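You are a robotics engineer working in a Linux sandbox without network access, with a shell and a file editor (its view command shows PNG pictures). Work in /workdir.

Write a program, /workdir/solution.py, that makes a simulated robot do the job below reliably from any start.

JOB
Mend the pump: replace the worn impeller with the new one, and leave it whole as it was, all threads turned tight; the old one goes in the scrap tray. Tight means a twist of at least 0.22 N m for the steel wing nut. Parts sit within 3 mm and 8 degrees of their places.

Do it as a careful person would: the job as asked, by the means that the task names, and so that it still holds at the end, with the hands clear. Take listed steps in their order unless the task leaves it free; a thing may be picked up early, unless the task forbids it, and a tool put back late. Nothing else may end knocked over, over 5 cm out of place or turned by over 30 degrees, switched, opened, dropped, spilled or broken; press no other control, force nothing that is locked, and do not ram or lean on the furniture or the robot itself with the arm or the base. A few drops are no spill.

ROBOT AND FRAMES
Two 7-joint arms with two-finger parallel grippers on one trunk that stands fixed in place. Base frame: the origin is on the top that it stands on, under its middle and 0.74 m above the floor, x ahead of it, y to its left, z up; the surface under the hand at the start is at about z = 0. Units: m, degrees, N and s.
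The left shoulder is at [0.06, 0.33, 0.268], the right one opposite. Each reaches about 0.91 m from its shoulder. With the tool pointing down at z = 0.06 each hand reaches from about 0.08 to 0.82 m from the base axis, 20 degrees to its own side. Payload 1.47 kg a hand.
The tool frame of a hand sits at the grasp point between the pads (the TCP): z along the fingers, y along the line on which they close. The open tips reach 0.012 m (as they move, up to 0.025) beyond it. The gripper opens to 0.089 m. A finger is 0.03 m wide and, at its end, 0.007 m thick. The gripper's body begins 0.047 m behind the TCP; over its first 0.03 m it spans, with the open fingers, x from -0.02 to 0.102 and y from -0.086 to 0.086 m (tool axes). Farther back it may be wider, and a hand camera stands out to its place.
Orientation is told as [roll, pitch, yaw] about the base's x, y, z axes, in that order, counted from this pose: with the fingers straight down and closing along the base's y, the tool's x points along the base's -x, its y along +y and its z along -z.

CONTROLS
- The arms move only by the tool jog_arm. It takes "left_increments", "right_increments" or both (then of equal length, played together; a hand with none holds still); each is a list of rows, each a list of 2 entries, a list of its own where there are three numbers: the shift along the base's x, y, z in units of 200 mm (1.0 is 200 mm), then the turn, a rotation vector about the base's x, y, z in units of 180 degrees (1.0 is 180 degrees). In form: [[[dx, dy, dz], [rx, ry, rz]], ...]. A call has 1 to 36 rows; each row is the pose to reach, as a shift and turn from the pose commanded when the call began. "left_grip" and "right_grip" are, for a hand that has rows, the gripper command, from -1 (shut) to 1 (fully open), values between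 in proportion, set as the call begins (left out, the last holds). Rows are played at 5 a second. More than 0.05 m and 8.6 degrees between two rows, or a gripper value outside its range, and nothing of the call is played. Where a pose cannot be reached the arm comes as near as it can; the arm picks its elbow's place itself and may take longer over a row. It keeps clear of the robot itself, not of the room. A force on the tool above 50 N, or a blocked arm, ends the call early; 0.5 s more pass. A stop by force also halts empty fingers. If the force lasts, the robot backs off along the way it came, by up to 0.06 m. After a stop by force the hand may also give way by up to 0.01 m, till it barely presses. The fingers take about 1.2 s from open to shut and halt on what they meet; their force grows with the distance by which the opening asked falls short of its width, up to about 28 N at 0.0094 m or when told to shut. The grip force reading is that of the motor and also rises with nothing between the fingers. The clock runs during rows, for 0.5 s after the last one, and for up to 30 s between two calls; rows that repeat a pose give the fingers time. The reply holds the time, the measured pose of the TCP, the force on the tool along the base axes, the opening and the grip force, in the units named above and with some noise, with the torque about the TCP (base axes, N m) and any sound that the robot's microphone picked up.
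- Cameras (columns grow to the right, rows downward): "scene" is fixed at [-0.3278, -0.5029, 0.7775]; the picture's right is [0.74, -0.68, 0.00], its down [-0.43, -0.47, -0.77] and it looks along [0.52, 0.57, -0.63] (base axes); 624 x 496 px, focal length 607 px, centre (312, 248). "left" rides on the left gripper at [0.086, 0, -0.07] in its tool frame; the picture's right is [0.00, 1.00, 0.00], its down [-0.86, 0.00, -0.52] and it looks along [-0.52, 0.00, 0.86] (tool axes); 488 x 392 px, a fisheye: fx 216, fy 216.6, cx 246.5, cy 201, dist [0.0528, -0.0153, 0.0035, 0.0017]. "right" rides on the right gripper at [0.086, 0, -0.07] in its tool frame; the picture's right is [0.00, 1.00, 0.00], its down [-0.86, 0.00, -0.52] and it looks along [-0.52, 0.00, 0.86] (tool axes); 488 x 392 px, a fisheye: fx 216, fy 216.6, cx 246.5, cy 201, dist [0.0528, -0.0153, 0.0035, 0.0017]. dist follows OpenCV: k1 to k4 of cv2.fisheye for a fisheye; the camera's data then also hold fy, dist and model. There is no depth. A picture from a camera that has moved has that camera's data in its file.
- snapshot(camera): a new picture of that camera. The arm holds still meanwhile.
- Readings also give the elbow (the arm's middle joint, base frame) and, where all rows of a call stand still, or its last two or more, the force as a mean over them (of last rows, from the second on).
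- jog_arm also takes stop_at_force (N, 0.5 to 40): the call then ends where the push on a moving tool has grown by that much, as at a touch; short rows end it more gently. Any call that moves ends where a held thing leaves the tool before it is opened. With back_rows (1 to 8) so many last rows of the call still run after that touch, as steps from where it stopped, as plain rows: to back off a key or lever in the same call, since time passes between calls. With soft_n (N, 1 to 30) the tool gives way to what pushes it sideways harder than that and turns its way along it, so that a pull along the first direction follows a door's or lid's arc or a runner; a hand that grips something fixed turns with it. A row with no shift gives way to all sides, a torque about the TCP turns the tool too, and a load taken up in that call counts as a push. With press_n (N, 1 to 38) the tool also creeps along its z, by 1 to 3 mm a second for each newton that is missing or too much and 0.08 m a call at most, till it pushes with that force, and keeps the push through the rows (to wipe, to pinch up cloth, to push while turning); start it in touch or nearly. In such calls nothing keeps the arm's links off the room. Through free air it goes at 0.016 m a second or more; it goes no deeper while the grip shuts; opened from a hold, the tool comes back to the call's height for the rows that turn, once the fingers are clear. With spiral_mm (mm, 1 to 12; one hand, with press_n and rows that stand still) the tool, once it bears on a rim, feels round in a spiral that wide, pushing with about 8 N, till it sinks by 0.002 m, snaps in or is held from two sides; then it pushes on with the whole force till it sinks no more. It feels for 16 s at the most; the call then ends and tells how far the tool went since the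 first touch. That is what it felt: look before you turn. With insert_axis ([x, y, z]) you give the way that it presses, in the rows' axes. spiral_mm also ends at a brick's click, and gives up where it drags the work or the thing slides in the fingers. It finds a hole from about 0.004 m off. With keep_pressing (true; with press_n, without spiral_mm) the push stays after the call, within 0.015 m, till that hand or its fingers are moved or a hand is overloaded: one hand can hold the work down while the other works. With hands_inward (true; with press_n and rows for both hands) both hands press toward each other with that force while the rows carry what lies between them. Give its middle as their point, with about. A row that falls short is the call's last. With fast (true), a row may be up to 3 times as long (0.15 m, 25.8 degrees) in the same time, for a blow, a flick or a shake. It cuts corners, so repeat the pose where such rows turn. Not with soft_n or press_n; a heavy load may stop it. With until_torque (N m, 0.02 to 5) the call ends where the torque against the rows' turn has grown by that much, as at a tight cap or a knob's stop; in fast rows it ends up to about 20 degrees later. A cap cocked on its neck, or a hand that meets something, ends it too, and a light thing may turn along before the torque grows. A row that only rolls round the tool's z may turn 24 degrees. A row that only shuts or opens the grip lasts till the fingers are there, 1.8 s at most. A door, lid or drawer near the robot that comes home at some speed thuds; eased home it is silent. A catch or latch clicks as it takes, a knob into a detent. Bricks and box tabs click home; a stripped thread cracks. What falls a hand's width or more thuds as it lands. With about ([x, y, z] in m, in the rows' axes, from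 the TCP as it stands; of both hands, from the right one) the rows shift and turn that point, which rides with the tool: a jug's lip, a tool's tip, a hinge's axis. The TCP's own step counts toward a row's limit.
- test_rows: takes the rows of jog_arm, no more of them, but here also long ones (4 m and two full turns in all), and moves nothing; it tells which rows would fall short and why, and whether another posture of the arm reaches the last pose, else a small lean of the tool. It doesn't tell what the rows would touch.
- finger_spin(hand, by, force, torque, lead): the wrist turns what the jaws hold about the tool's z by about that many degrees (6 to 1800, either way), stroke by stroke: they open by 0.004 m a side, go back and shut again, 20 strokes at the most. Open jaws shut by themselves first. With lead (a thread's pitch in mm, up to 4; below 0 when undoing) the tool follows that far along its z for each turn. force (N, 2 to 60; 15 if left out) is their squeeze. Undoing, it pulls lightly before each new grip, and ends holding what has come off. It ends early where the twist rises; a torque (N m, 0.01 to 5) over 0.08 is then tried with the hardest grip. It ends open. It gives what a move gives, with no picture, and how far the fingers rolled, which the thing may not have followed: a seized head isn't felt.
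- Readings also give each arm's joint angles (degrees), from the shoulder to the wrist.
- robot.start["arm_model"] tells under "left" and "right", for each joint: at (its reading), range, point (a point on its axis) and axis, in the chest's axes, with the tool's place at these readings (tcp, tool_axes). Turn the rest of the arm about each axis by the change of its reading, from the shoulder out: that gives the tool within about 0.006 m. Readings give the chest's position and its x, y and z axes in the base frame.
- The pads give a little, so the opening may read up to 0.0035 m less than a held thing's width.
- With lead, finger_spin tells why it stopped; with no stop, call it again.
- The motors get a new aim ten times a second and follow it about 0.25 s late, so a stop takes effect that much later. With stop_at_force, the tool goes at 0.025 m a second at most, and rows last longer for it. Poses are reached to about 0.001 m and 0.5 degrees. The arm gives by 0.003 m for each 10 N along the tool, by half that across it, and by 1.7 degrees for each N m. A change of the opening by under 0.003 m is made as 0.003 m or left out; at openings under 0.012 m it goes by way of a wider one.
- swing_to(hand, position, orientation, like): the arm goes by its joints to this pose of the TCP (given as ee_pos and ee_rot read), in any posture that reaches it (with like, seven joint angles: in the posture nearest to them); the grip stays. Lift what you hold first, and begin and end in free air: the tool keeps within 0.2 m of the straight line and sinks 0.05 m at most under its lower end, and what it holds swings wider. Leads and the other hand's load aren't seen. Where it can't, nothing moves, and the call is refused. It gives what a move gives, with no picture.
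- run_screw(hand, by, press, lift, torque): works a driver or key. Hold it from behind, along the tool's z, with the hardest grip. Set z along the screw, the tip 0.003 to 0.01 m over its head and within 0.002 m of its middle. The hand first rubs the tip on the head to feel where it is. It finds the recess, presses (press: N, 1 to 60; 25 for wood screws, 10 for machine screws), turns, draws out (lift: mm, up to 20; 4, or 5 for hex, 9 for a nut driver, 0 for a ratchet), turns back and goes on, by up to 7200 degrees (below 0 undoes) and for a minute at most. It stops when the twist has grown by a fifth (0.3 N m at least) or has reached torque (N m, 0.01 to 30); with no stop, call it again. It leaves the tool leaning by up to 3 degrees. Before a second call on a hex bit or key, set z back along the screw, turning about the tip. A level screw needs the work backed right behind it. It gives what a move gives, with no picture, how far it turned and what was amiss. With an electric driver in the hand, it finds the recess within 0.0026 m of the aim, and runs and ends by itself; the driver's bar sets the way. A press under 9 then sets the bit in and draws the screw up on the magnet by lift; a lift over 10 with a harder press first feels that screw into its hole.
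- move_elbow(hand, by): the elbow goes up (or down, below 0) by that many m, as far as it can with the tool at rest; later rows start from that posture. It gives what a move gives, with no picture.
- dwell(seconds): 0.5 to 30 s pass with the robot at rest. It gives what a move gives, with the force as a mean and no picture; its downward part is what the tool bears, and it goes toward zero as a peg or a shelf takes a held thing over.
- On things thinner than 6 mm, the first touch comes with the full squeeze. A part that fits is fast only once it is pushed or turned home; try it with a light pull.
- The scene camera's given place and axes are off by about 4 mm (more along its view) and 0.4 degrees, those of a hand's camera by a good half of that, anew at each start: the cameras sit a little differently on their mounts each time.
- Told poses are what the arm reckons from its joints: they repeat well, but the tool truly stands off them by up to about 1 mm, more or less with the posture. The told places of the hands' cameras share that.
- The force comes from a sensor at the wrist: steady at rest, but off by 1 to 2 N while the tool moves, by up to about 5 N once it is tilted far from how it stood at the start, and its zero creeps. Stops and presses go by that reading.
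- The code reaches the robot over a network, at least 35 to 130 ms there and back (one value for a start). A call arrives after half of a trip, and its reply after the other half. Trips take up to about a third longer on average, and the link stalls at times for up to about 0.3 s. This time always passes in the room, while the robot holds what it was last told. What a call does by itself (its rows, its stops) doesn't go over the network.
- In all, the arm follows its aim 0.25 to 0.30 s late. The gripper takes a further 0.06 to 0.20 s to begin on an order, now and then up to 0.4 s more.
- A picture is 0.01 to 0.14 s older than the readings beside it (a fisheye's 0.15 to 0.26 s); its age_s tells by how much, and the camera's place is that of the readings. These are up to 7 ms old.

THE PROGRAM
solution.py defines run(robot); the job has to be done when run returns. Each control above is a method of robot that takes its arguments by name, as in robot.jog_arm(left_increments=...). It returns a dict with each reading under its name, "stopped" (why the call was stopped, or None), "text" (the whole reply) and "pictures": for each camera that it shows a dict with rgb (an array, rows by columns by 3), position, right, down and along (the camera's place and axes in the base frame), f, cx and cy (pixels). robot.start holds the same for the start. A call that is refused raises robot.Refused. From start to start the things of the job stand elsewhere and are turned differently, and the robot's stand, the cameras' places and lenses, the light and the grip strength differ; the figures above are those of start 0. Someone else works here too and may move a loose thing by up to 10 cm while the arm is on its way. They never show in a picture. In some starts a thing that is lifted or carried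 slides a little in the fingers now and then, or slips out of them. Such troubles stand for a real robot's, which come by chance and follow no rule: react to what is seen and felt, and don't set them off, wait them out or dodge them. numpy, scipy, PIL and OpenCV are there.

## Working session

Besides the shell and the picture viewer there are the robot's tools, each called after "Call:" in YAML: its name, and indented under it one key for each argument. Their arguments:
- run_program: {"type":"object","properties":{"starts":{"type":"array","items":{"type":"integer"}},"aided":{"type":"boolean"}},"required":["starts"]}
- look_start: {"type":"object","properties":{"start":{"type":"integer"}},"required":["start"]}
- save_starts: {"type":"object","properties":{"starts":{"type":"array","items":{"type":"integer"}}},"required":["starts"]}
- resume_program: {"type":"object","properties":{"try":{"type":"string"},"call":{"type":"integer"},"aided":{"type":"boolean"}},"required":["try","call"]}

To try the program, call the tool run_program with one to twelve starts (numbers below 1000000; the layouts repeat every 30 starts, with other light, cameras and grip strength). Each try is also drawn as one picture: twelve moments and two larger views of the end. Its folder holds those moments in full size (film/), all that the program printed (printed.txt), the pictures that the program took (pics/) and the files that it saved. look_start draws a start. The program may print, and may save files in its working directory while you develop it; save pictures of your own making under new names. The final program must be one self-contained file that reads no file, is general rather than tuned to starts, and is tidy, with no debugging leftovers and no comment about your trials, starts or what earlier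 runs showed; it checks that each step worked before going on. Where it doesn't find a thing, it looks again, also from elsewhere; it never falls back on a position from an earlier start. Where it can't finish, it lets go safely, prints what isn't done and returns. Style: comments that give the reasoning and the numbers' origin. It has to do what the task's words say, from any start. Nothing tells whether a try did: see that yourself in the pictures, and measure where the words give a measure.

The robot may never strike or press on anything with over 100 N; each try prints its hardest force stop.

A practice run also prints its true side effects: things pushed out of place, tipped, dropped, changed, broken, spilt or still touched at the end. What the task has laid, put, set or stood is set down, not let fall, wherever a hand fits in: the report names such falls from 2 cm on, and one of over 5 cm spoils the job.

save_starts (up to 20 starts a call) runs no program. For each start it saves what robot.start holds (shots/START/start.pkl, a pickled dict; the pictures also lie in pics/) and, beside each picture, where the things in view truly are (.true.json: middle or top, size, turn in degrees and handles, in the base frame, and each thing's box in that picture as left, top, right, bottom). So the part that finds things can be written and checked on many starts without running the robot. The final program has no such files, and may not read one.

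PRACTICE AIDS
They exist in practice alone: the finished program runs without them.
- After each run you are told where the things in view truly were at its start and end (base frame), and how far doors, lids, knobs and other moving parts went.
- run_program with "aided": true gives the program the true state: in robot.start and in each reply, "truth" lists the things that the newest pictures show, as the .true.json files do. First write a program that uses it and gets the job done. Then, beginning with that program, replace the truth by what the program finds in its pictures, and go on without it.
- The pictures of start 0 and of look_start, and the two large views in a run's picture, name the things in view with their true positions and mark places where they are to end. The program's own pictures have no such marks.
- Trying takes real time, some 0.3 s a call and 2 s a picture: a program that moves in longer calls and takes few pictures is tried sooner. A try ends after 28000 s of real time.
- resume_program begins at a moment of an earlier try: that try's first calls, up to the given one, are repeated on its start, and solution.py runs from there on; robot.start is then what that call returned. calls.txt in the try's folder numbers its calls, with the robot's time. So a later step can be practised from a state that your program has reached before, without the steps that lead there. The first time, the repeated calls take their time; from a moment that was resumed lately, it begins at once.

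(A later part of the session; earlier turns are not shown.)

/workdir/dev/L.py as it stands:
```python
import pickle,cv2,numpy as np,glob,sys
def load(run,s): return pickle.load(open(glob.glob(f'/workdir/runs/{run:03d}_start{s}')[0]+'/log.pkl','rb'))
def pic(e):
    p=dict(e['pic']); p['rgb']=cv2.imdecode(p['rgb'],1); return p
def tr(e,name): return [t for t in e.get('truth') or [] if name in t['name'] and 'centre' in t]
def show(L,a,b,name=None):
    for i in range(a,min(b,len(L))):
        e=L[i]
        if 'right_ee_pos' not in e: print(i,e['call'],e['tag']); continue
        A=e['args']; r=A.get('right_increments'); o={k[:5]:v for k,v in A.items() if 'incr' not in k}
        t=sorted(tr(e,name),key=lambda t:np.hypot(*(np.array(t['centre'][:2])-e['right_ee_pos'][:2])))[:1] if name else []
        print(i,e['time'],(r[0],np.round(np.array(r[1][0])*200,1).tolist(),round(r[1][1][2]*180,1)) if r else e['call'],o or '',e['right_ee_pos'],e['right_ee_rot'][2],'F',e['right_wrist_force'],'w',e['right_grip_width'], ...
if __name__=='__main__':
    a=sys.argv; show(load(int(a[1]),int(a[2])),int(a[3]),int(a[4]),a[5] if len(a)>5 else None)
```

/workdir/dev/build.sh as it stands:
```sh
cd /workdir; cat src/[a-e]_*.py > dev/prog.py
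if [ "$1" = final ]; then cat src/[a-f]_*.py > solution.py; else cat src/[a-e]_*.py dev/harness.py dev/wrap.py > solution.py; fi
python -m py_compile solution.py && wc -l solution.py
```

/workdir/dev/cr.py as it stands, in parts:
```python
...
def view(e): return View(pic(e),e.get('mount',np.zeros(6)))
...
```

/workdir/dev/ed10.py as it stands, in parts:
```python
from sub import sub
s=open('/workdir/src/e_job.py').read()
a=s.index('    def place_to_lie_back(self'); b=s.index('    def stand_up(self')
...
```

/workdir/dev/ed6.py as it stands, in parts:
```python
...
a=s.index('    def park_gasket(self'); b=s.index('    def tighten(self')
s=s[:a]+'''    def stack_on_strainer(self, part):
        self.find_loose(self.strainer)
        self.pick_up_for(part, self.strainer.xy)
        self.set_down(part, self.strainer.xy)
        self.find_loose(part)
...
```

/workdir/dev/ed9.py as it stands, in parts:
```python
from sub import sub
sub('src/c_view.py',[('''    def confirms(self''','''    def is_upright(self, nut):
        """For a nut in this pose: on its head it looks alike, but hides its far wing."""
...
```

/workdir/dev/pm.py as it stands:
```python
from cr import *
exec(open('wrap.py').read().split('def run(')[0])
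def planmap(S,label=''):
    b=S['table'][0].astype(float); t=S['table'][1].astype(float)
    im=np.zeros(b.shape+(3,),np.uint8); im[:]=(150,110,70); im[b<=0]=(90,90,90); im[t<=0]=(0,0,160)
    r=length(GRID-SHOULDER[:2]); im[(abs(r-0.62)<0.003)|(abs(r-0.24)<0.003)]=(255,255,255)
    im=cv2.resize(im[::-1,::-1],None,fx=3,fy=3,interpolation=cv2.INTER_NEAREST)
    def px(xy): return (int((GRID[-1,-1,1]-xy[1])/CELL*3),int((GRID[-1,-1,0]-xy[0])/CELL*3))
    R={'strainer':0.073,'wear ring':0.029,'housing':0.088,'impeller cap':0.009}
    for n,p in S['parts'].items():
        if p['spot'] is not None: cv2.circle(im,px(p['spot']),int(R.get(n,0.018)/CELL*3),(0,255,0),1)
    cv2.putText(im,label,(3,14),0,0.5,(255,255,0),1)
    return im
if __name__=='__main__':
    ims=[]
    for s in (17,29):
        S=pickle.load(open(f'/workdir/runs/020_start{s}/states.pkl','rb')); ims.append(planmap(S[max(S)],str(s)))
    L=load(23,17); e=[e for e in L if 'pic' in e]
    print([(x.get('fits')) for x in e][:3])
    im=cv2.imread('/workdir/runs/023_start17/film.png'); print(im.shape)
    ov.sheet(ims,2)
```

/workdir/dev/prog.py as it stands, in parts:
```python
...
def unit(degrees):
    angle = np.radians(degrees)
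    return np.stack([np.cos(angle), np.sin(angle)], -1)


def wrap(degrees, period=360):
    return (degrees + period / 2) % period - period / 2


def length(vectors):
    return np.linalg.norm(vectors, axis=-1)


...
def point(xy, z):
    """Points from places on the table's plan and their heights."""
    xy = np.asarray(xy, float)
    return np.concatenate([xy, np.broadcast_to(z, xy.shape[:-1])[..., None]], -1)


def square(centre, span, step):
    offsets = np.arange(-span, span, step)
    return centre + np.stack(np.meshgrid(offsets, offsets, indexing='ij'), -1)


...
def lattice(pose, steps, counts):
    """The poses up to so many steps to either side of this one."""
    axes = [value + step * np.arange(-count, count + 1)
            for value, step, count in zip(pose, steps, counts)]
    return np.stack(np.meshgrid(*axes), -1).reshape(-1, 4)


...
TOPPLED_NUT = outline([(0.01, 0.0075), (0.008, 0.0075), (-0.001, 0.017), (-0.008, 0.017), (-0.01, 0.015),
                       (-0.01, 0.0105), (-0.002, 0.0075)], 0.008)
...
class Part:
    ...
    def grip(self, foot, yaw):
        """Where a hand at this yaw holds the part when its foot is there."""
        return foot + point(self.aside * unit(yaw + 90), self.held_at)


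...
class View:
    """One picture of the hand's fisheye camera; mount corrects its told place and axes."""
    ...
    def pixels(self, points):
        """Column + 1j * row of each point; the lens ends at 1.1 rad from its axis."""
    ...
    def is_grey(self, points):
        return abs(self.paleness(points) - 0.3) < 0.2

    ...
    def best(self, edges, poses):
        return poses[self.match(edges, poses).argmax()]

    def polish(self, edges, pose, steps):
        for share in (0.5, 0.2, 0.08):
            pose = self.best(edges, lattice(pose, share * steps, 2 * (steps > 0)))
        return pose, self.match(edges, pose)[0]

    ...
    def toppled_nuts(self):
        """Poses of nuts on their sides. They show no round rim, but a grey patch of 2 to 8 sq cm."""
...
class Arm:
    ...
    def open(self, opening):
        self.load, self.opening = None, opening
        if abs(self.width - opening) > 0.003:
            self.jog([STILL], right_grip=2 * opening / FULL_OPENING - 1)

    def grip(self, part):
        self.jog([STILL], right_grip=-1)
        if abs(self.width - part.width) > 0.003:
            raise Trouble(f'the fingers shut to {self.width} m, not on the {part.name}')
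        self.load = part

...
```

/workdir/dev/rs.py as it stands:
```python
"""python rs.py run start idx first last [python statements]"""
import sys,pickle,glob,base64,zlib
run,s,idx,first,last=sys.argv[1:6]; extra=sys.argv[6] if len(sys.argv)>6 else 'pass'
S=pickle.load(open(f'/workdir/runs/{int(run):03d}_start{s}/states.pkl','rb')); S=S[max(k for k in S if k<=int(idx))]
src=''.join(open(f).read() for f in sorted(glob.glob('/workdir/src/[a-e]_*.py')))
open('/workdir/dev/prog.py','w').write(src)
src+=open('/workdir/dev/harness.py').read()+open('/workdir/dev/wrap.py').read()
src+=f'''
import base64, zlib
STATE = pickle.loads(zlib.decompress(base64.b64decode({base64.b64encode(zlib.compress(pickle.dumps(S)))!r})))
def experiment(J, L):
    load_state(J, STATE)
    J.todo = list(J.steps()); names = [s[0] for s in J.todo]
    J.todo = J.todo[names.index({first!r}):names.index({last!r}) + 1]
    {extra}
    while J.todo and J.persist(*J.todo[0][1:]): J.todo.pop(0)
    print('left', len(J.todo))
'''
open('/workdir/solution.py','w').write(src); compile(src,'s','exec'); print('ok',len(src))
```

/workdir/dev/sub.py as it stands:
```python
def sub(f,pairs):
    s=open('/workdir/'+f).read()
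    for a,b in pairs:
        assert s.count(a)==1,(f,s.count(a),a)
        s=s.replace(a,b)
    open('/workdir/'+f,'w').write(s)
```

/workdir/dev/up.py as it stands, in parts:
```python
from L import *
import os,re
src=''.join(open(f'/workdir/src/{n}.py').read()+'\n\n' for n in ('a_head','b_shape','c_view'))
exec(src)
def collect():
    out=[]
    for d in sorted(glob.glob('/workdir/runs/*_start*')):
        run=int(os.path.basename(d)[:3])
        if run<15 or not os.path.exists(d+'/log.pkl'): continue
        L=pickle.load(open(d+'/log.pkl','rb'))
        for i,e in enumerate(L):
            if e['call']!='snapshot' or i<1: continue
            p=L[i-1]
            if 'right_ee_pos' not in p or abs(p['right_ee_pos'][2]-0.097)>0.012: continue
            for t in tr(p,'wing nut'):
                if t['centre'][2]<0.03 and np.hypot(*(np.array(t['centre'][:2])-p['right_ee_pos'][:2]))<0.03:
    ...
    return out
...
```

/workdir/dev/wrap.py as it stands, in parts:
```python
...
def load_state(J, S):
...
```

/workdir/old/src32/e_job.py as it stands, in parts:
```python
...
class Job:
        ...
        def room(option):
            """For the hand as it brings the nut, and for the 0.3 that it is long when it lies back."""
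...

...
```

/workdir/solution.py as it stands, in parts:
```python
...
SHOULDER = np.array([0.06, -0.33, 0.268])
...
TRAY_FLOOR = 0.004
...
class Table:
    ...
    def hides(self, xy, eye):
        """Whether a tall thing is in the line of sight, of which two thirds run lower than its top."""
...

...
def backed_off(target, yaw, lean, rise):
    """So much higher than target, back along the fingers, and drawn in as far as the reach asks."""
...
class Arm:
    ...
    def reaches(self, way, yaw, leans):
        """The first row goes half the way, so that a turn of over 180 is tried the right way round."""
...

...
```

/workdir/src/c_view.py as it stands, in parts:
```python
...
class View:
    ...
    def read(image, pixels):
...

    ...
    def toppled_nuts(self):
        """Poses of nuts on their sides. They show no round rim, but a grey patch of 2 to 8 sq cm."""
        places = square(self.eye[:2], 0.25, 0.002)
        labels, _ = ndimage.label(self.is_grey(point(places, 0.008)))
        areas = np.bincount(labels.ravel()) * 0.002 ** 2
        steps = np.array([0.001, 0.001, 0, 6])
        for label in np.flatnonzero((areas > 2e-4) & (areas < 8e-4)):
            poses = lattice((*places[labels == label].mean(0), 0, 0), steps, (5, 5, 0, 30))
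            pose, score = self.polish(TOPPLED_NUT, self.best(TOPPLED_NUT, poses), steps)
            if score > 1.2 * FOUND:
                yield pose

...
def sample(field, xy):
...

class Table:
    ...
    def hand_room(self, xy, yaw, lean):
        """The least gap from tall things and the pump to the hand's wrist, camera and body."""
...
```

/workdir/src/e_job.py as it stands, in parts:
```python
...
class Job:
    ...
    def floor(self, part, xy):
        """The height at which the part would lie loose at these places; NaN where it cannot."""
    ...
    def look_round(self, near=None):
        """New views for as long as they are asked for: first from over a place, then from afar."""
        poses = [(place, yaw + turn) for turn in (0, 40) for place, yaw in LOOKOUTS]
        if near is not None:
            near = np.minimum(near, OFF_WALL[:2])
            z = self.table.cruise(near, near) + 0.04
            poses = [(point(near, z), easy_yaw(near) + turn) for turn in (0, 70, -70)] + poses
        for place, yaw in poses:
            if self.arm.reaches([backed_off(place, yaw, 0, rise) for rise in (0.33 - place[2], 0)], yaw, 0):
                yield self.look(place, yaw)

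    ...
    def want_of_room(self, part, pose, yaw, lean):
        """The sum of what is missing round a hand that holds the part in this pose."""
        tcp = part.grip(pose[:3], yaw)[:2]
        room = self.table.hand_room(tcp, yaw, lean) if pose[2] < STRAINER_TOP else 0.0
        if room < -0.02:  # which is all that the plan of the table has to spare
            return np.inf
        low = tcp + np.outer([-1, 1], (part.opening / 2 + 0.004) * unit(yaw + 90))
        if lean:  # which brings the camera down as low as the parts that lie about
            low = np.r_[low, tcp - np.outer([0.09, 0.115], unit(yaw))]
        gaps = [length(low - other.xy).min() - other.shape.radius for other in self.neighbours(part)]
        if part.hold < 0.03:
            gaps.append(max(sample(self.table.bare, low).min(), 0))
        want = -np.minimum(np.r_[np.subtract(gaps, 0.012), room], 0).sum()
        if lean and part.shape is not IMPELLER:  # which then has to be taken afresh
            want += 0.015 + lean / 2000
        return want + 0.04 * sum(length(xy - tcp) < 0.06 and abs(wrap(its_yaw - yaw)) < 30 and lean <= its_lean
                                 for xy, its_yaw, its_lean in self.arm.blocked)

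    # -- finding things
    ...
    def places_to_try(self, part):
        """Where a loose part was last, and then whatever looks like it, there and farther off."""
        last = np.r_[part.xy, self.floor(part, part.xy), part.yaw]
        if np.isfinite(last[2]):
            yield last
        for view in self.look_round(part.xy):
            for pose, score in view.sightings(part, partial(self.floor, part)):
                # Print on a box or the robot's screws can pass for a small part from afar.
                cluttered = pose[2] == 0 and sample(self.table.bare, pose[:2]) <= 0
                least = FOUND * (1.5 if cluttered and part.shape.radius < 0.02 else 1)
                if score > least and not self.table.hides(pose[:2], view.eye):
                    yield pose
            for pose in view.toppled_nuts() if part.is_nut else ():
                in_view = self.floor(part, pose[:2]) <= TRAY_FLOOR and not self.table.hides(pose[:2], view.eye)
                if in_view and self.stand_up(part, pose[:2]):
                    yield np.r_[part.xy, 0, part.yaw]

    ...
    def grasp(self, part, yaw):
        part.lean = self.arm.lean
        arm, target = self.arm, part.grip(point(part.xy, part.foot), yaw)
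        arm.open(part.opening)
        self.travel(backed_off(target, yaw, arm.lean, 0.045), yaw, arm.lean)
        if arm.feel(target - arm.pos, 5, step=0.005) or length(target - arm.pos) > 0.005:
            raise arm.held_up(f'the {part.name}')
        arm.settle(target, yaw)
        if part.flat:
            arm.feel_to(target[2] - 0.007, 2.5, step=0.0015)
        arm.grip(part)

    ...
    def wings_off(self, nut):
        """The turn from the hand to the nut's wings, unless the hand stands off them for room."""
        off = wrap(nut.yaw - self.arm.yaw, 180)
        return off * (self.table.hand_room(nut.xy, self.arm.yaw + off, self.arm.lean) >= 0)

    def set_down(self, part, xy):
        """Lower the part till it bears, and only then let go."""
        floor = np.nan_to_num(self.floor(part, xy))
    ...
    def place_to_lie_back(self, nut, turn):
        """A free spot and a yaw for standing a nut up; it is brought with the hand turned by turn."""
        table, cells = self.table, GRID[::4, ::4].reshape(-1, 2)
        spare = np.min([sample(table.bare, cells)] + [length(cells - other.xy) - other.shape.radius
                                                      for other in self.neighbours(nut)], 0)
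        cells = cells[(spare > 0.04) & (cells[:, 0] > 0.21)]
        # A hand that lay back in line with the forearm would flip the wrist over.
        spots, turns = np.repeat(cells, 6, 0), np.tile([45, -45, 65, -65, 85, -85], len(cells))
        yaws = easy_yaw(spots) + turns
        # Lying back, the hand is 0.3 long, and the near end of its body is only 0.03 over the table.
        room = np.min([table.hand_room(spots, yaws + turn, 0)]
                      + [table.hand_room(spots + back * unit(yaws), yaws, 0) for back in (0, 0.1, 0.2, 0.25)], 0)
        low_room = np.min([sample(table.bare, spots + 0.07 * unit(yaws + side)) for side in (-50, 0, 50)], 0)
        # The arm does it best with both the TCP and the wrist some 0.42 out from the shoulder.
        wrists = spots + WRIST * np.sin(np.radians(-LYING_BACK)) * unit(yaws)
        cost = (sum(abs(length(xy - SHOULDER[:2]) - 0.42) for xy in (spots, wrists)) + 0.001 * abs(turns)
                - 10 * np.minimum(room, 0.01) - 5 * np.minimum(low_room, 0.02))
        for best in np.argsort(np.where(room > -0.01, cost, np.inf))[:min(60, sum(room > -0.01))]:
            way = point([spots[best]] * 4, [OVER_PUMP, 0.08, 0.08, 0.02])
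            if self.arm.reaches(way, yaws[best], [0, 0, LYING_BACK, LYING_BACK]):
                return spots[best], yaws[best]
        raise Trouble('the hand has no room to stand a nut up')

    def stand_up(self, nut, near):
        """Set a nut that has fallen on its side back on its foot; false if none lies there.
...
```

```bash
cd /workdir/dev; cat > t_top.py <<'EOF'
from up import *
L=pickle.load(open('/workdir/runs/041_start41/log.pkl','rb'))
mount=[e['mount'] for e in L if 'mount' in e][0]
xy=np.array([0.446,-0.347]); ims=[]
for i,e in enumerate(L):
    if 'pic' in e and 509<i<1025 and L[i-1]['right_ee_pos'][2]>0.2:
        p=dict(e['pic']); p['rgb']=cv2.imdecode(p['rgb'],1); v=View(p,mount)
        places = square(v.eye[:2], 0.25, 0.002)
        g=v.is_grey(point(places, 0.008)); labels,_=ndimage.label(g); areas=np.bincount(labels.ravel())*0.002**2
        near=length(places-xy)<0.012
        ls=[l for l in np.unique(labels[near]) if l]
        steps = np.array([0.001, 0.001, 0, 6])
        pose,score=v.polish(TOPPLED_NUT,v.best(TOPPLED_NUT,lattice((*xy,0,0),steps,(5,5,0,30))),steps)
        print(i,L[i-1]['right_ee_pos'],round(L[i-1]['right_ee_rot'][2]),'areas',np.round(areas[ls]*1e4,1),'score',round(score,2),np.round(pose,3),[np.round(q[:2],3).tolist() for q in v.toppled_nuts()])
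        px=v.pixels(point(xy,0.008)); x,y=int(px.real),int(px.imag)
        if 30<x<450 and 30<y<360 and len(ims)<16: ims.append(cv2.resize(p['rgb'][y-30:y+30,x-30:x+30,::-1],None,fx=4,fy=4,interpolation=cv2.INTER_CUBIC))
while len(ims)%4: ims.append(ims[0]*0)
cv2.imwrite('/workdir/pics/a.png',np.vstack([np.hstack(ims[k:k+4]) for k in range(0,len(ims),4)]))
EOF
python t_top.py
```

```text
520 [0.4459, -0.3291, 0.3242] 180 areas [7.9] score 1.35 [   0.444   -0.345    0.    -170.52 ] [[0.444, -0.345]]
535 [0.3592, -0.3421, 0.3095] 178 areas [8.] score 1.29 [   0.445   -0.345    0.    -164.28 ] []
539 [0.4453, -0.3292, 0.3253] -110 areas [8.] score 1.18 [   0.444   -0.346    0.    -169.92 ] [[0.444, -0.346]]
561 [0.3594, -0.3424, 0.3102] 177 areas [8.2] score 1.3 [   0.445   -0.346    0.    -165.72 ] []
565 [0.4452, -0.3296, 0.3253] 110 areas [8.5] score 1.22 [   0.446   -0.345    0.    -167.88 ] []
574 [0.4208, -0.3297, 0.329] 180 areas [8.1] score 1.33 [   0.444   -0.344    0.    -173.28 ] []
591 [0.4503, -0.2999, 0.3293] -100 areas [8.2] score 1.15 [   0.444   -0.346    0.    -170.16 ] []
608 [0.2005, -0.1201, 0.3296] -125 areas [] score 0.73 [   0.445   -0.342    0.    -149.28 ] []
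624 [0.2502, 0.2002, 0.3307] -110 areas [] score 0.78 [   0.444   -0.35     0.    -163.2  ] []
634 [0.4202, -0.3295, 0.3312] -140 areas [8.1] score 1.29 [   0.444   -0.346    0.    -169.68 ] []
651 [0.4496, -0.3003, 0.3296] -60 areas [8.3] score 1.08 [   0.446   -0.346    0.    -167.52 ] []
686 [0.2007, -0.1201, 0.3296] -85 areas [] score 0.53 [   0.447   -0.345    0.    -138.72 ] []
690 [0.2503, 0.2002, 0.3299] -70 areas [] score 0.8 [   0.445   -0.354    0.    -161.04 ] []
695 [0.1758, 0.0513, 0.2596] -107 areas [] score 0.71 [   0.447   -0.348    0.    -155.52 ] []
707 [0.4462, -0.3296, 0.3262] 180 areas [8.] score 1.28 [   0.444   -0.345    0.    -171.36 ] [[0.444, -0.345]]
716 [0.3581, -0.3414, 0.3107] 178 areas [8.] score 1.34 [   0.445   -0.345    0.    -167.28 ] []
720 [0.4452, -0.3293, 0.3248] -110 areas [8.] score 1.23 [   0.445   -0.346    0.    -166.8  ] [[0.445, -0.346]]
742 [0.3592, -0.3424, 0.3102] 178 areas [8.1] score 1.3 [   0.445   -0.345    0.    -168.   ] []
746 [0.4448, -0.3293, 0.3251] 110 areas [8.2] score 1.21 [   0.446   -0.345    0.    -167.16 ] []
755 [0.4204, -0.3296, 0.3296] 180 areas [8.] score 1.3 [   0.444   -0.345    0.    -168.   ] [[0.444, -0.345]]
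771 [0.3593, -0.3417, 0.3098] 178 areas [8.1] score 1.27 [   0.445   -0.346    0.    -165.72 ] []
776 [0.4497, -0.2997, 0.3305] -100 areas [8.2] score 1.17 [   0.444   -0.346    0.    -169.68 ] []
798 [0.2003, -0.1202, 0.3312] -125 areas [] score 0.69 [   0.446   -0.344    0.    -151.8  ] []
808 [0.2497, 0.1998, 0.3296] -110 areas [] score 0.77 [   0.445   -0.351    0.    -165.   ] []
812 [0.4199, -0.3296, 0.3293] -140 areas [7.9] score 1.26 [   0.444   -0.346    0.    -171.   ] [[0.444, -0.346]]
834 [0.3585, -0.3423, 0.3104] 178 areas [8.2] score 1.29 [   0.445   -0.345    0.    -166.08 ] []
838 [0.4497, -0.3001, 0.3306] -60 areas [8.4] score 1.12 [   0.445   -0.346    0.    -165.   ] []
864 [0.1997, -0.1204, 0.33] -85 areas [] score 0.68 [   0.447   -0.344    0.    -147.   ] []
868 [0.2499, 0.2002, 0.3297] -70 areas [] score 0.75 [   0.446   -0.352    0.    -160.8  ] []
873 [0.1751, 0.0521, 0.2602] -107 areas [] score 0.68 [   0.447   -0.349    0.    -157.2  ] []
885 [0.4459, -0.3296, 0.3254] 180 areas [7.8] score 1.3 [   0.444   -0.345    0.    -169.92 ] [[0.444, -0.345]]
900 [0.3589, -0.342, 0.3095] 178 areas [8.2] score 1.28 [   0.445   -0.345    0.    -167.76 ] []
905 [0.4449, -0.3293, 0.3259] -110 areas [7.9] score 1.16 [   0.444   -0.346    0.    -167.76 ] [[0.444, -0.346]]
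927 [0.3585, -0.3426, 0.3097] 178 areas [8.1] score 1.29 [   0.445   -0.346    0.    -165.   ] []
932 [0.446, -0.3296, 0.3249] 110 areas [8.4] score 1.18 [   0.446   -0.345    0.    -167.52 ] []
941 [0.4204, -0.3293, 0.3295] 180 areas [8.] score 1.34 [   0.444   -0.345    0.    -170.52 ] []
959 [0.4502, -0.3006, 0.3295] -100 areas [8.3] score 1.21 [   0.444   -0.346    0.    -169.68 ] []
983 [0.2015, -0.1197, 0.3302] -126 areas [] score 0.74 [   0.445   -0.342    0.    -150.96 ] []
999 [0.2509, 0.2001, 0.3301] -110 areas [] score 0.74 [   0.445   -0.351    0.    -165.   ] []
1003 [0.4195, -0.3302, 0.3307] -140 areas [8.] score 1.27 [   0.444   -0.346    0.    -168.   ] [[0.444, -0.346]]
1018 [0.3593, -0.3421, 0.3098] 178 areas [8.] score 1.3 [   0.445   -0.345    0.    -166.8  ] [[0.445, -0.345]]
```

View /workdir/pics/a.png

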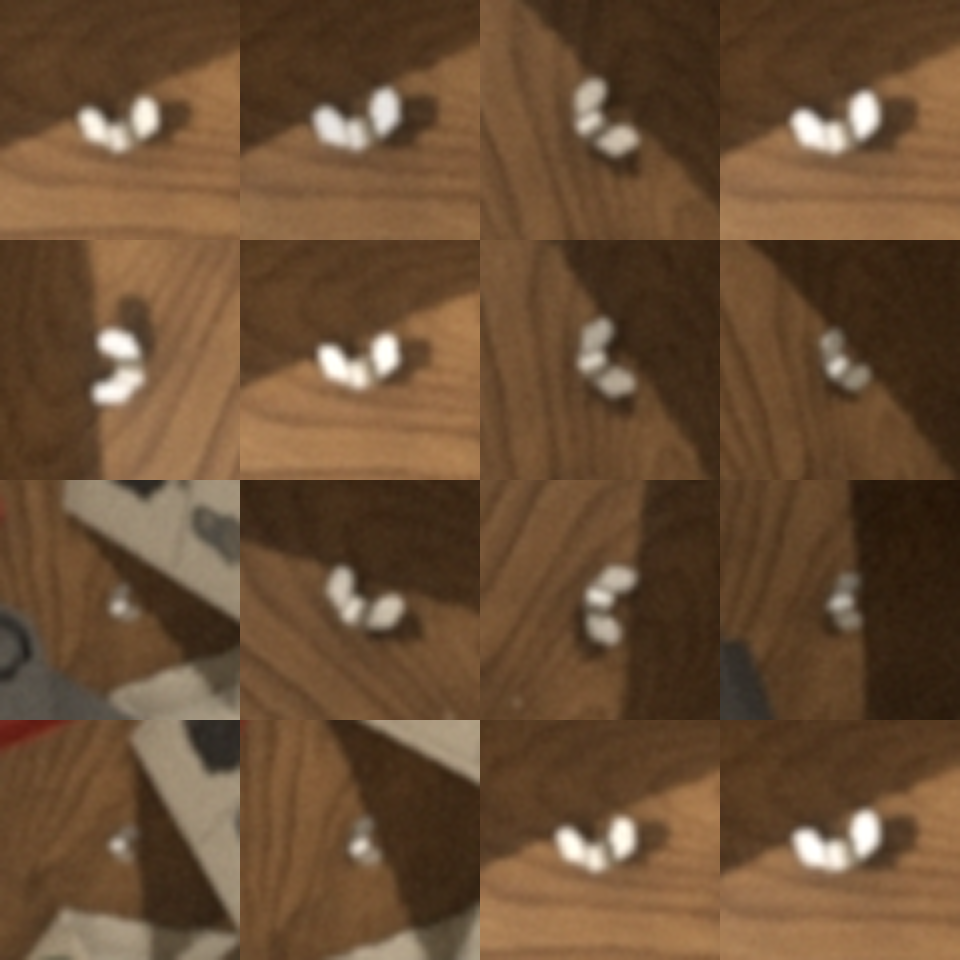

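```bash
cd /workdir; cat > /tmp/e3.py <<'EOF'
import sys; sys.path.insert(0,'dev')
from sub import sub
sub('src/c_view.py',[("a grey patch of 2 to 8 sq cm.","a grey patch of 2 to 12 sq cm."),("(areas < 8e-4)","(areas < 12e-4)")])
sub('src/e_job.py',[('''        """The turn from the hand to the nut's wings, unless the hand stands off them for room."""
        off = wrap(nut.yaw - self.arm.yaw, 180)
        return off * (self.table.hand_room(nut.xy, self.arm.yaw + off, self.arm.lean) >= 0)
''','''        """The turn from the hand to the nut's wings, unless the hand stands off them for room."""
        arm, pose = self.arm, np.r_[nut.xy, nut.foot]
        off = wrap(nut.yaw - arm.yaw, 180)
        now, in_line = (self.want_of_room(nut, pose, arm.yaw + turn, arm.lean) for turn in (0, off))
        return off * (in_line < now + 0.002)
''')])
EOF
python /tmp/e3.py; cd dev; python - <<'EOF'
exec(open('pm.py').read().split("if __name__")[0])
exec(open('/workdir/src/d_arm.py').read()); exec(open('/workdir/src/e_job.py').read())
S=pickle.load(open('/workdir/runs/037_start41/states.pkl','rb')); S=S[max(k for k in S if k<=182)]
class R: start={'right_ee_pos':[0,0,0]}
J=Job(R()); load_state(J,S)
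n=J.nuts[1]; pose=np.array([0.2657,-0.2664,0,-33.5])
for t in (0,-15,15,-35,35):
    y=146.5+t-360; print(t, round(J.want_of_room(n,pose,y,0),4), sample(J.table.bare, pose[:2]+np.outer([-1,1],0.025*unit(y+90))))
EOF
```

```text
0 0.012 [-0.00698573  0.02380205]
-15 0.012 [-0.00207701  0.02232248]
15 0.012 [-0.01015106  0.02532605]
-35 0.012 [0.         0.01977634]
35 0.012 [-0.01092329  0.02546912]
```

```bash
cd /workdir; cat > /tmp/e4.py <<'EOF'
import sys; sys.path.insert(0,'dev')
from sub import sub
sub('src/e_job.py',[('''        arm, target = self.arm, part.grip(point(part.xy, part.foot), yaw)
        arm.open(part.opening)
''','''        arm, target = self.arm, part.grip(point(part.xy, part.foot), yaw)
        # Where the hand has been held up before, it opens only as far as its aim calls for.
        cramped = any(length(xy - target[:2]) < 0.02 for xy, _, _ in arm.blocked)
        arm.open(part.width + 0.007 if cramped else part.opening)
''')])
EOF
python /tmp/e4.py; cd dev; python - <<'EOF'
import pickle
S=pickle.load(open('/workdir/runs/041_start41/states.pkl','rb')); print(sorted(S))
EOF
python rs.py 41 41 1215 'take off the second wing nut' 'take off the second wing nut' 'pass'; sed -n 1213,1218p ../runs/041_start41/calls.txt; wc -l ../runs/041_start41/calls.txt
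```

```text
[7, 332, 428, 1105, 1215]
ok 104377
1213 1713.4 s jog_arm
1214 1715.2 s jog_arm
1215 1716.4 s dwell
1216 1716.5 s snapshot
1217 1717.8 s jog_arm
1218 1718.0 s test_rows
1489 ../runs/041_start41/calls.txt
```

```bash
cd /workdir/dev; python rs.py 37 41 182 'take off the second wing nut' 'take off the second wing nut' 'n=J.nuts[1]; n.fitted=False; n.turns=6; n.xy=J.arm.pos[:2]; n.hand_yaw=-213.5; n.opening=0.0215; J.set_down(n, np.array([0.2657,-0.2664])); n.xy=np.array([0.2657,-0.2664]); n.yaw=-33.5; J.arm.back_off(0.1); n.opening=0.042'
```

```text
ok 104691
```

Call:
resume_program:
  try: "037_start41"
  call: 182
  aided: true

```text
start 41: the program ran to its end; ended at 322 s after 3 calls; force stops 0; side effects: su nut1 is still touched; picture: runs/042_start41/film.png
truly, at the start (base frame, m): pump gasket middle [0.175, 0.05, 0.101], turned -90.0 degrees; new impeller middle [0.102, -0.185, 0.013], turned -35.0 degrees; pump housing middle [0.184, 0.042, 0.129], turned -90.0 degrees; pump strainer middle [0.175, 0.05, 0.164], turned -90.0 degrees; steel wing nut middle [0.237, 0.05, 0.177], turned -90.0 degrees; steel wing nut middle [0.144, 0.104, 0.177], turned -90.0 degrees; steel wing nut middle [0.144, -0.004, 0.177], turned -90.0 degrees; scrap tray top [0.274, -0.18, 0.004], turned 56.0 degrees; pump leaflet middle [0.514, -0.003, 0.133], turned -95.0 degrees; scrap tray middle [0.274, -0.18, 0.014], turned -124.0 degrees; pump motor middle [0.175, 0.05, 0.088], turned -90.0 degrees
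truly, at the end (base frame, m): pump gasket middle [0.175, 0.05, 0.102], turned -90.0 degrees; new impeller middle [0.102, -0.185, 0.013], turned -35.0 degrees; pump housing middle [0.184, 0.042, 0.129], turned -90.0 degrees; pump strainer middle [0.175, 0.05, 0.164], turned -90.0 degrees; steel wing nut middle [0.21, 0.27, 0.01], turned -124.0 degrees; steel wing nut middle [0.266, -0.267, 0.034], turned 128.0 degrees; scrap tray top [0.275, -0.18, 0.004], turned 56.0 degrees; scrap tray middle [0.275, -0.18, 0.014], turned -124.0 degrees; slide box middle [0.28, -0.46, 0.01], turned -94.0 degrees; green mailer left inner wall middle [0.108, -0.523, 0.002], turned to -0.0 degrees (shut 90.0, open 0.0); pump motor middle [0.175, 0.05, 0.088], turned -90.0 degrees; pump leaflet middle [0.514, -0.003, 0.133], turned -95.0 degrees
truly, parts that move: green mailer left inner wall turns from 90 (shut) to 0 (open) degrees: -0 at the start, -0 to -0 on the way, -0 at the end; green mailer left lid wing turns from 90 (shut) to 0 (open) degrees: 0 at the start, 0 to 0 on the way, 0 at the end; green mailer left back ear turns from 90 (shut) to 0 (open) degrees: 0 at the start, 0 to 0 on the way, 0 at the end; green mailer left outer wall turns from 90 (shut) to 0 (open) degrees: -0 at the start, -0 to -0 on the way, -0 at the end
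3/322s File "solution.py", line 1447, in experiment
    n=J.nuts[1]; n.fitted=False; n.turns=6; n.xy=J.arm.pos
pos[:2]; n.hand_yaw=-213.5; n.opening=0.0215; J.set_down(n, np.array([0.2657,-0.2664])); n.xy=np.array([0.2657,-0.2664]); n.yaw=-33.5; J.arm.back_off(0.1); n.opening=0.042
                                                                                                     ~~~~~~~~~~^^^^^^^^^^^^^^^^^^^^^^^^^^^^^^^
  File "solution.py", line 1012, in set_down
    raise Trouble(f'something lies where the {part.name} was to go')
<run_path>.Trouble: something lies where the second wing nut was to go
```

```bash
cd /workdir; sh dev/build.sh final; awk 'length>104 {print FNR": "length}' solution.py | tr '\n' ' '; echo; python -m pyflakes solution.py 2>&1 | head; python -m pycodestyle --max-line-length=110 solution.py 2>&1 | head; python - <<'EOF'
import ast,re
s=open('/workdir/solution.py').read(); t=ast.parse(s)
names=[n.name for n in ast.walk(t) if isinstance(n,(ast.FunctionDef,ast.ClassDef))]+[x.id for n in t.body if isinstance(n,ast.Assign) for x in n.targets if isinstance(x,ast.Name)]
print('unused',[n for n in names if len(re.findall(r'\b'+n+r'\b',s))<2])
print(sorted([(n.end_lineno-n.lineno+1,n.name) for n in ast.walk(t) if isinstance(n,ast.FunctionDef)])[-8:])
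EOF
grep -n "#\|\"\"\"" solution.py | grep -i "trial\|start \|run \|runs\|earlier\|seen in\|showed\|test" 
```

```text
1374 solution.py
172: 105 371: 105 449: 105 543: 105 624: 105 653: 106 703: 108 707: 105 745: 111 766: 106 828: 105 869: 111 966: 105 1080: 106 1093: 113 1094: 109 1097: 105 
python3.13: No module named pyflakes
python3.13: No module named pycodestyle
unused []
[(23, 'hand_pose'), (25, 'find_loose'), (26, 'sits_on_pump'), (27, 'calibrate'), (29, 'plan_spots'), (31, 'survey'), (35, 'put_on'), (36, 'stand_up')]
103:    """The two long edges of a strip that runs through these corners."""
335:        """For each pose, how well the picture's edges lie on these and run the same way."""
453:        """Whether a tall thing is in the line of sight, of which two thirds run lower than its top."""
1161:        """Start the thread with a light push, and run the nut down to a turn above its seat."""
```

```bash
cd /workdir; cat > /tmp/e5.py <<'EOF'
import sys; sys.path.insert(0,'dev')
from sub import sub
sub('src/e_job.py',[
("""        return want + 0.04 * sum(length(xy - tcp) < 0.06 and abs(wrap(its_yaw - yaw)) < 30 and lean <= its_lean
                                 for xy, its_yaw, its_lean in self.arm.blocked)
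""","""        for xy, its_yaw, its_lean in self.arm.blocked:
            want += 0.04 * (length(xy - tcp) < 0.06 and abs(wrap(its_yaw - yaw)) < 30 and lean <= its_lean)
        return want
"""),
("""                in_view = self.floor(part, pose[:2]) <= TRAY_FLOOR and not self.table.hides(pose[:2], view.eye)
                if in_view and self.stand_up(part, pose[:2]):
""","""                low = self.floor(part, pose[:2]) <= TRAY_FLOOR
                if low and not self.table.hides(pose[:2], view.eye) and self.stand_up(part, pose[:2]):
"""),
("""        room = np.min([table.hand_room(spots, yaws + turn, 0)]
                      + [table.hand_room(spots + back * unit(yaws), yaws, 0) for back in (0, 0.1, 0.2, 0.25)], 0)
        low_room = np.min([sample(table.bare, spots + 0.07 * unit(yaws + side)) for side in (-50, 0, 50)], 0)
""","""        rooms = [table.hand_room(spots + back * unit(yaws), yaws, 0) for back in (0, 0.1, 0.2, 0.25)]
        room = np.min(rooms + [table.hand_room(spots, yaws + turn, 0)], 0)
        low = np.min([sample(table.bare, spots + 0.07 * unit(yaws + side)) for side in (-50, 0, 50)], 0)
"""),
("""        cost = (sum(abs(length(xy - SHOULDER[:2]) - 0.42) for xy in (spots, wrists)) + 0.001 * abs(turns)
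                - 10 * np.minimum(room, 0.01) - 5 * np.minimum(low_room, 0.02))
        for best in np.argsort(np.where(room > -0.01, cost, np.inf))[:min(60, sum(room > -0.01))]:
""","""        cost = (sum(abs(length(xy - SHOULDER[:2]) - 0.42) for xy in (spots, wrists))
                + 0.001 * abs(turns) - 10 * np.minimum(room, 0.01) - 5 * np.minimum(low, 0.02))
        for best in sorted(np.flatnonzero(room > -0.01), key=cost.item)[:60]:
"""),
("""            if self.arm.reaches([backed_off(place, yaw, 0, rise) for rise in (0.33 - place[2], 0)], yaw, 0):
""","""            way = [backed_off(place, yaw, 0, rise) for rise in (0.33 - place[2], 0)]
            if self.arm.reaches(way, yaw, 0):
""")])
EOF
python /tmp/e5.py; sh dev/build.sh final; awk 'length>105 {print FNR": "$0}' solution.py; sh dev/build.sh
```

```text
1376 solution.py
653:         return [other for other in self.nuts + self.stack if not other.fitted and other.name not in names]
747:             want += 0.04 * (length(xy - tcp) < 0.06 and abs(wrap(its_yaw - yaw)) < 30 and lean <= its_lean)
768:             """In units of the likely error: the mount's as described, 0.3 mm across the line of sight."""
1082:             arm.feel(point((0.01 + (nut.opening - nut.width) / 2) * unit(arm.yaw + 90), 0), 4, step=0.005)
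1441 solution.py
```

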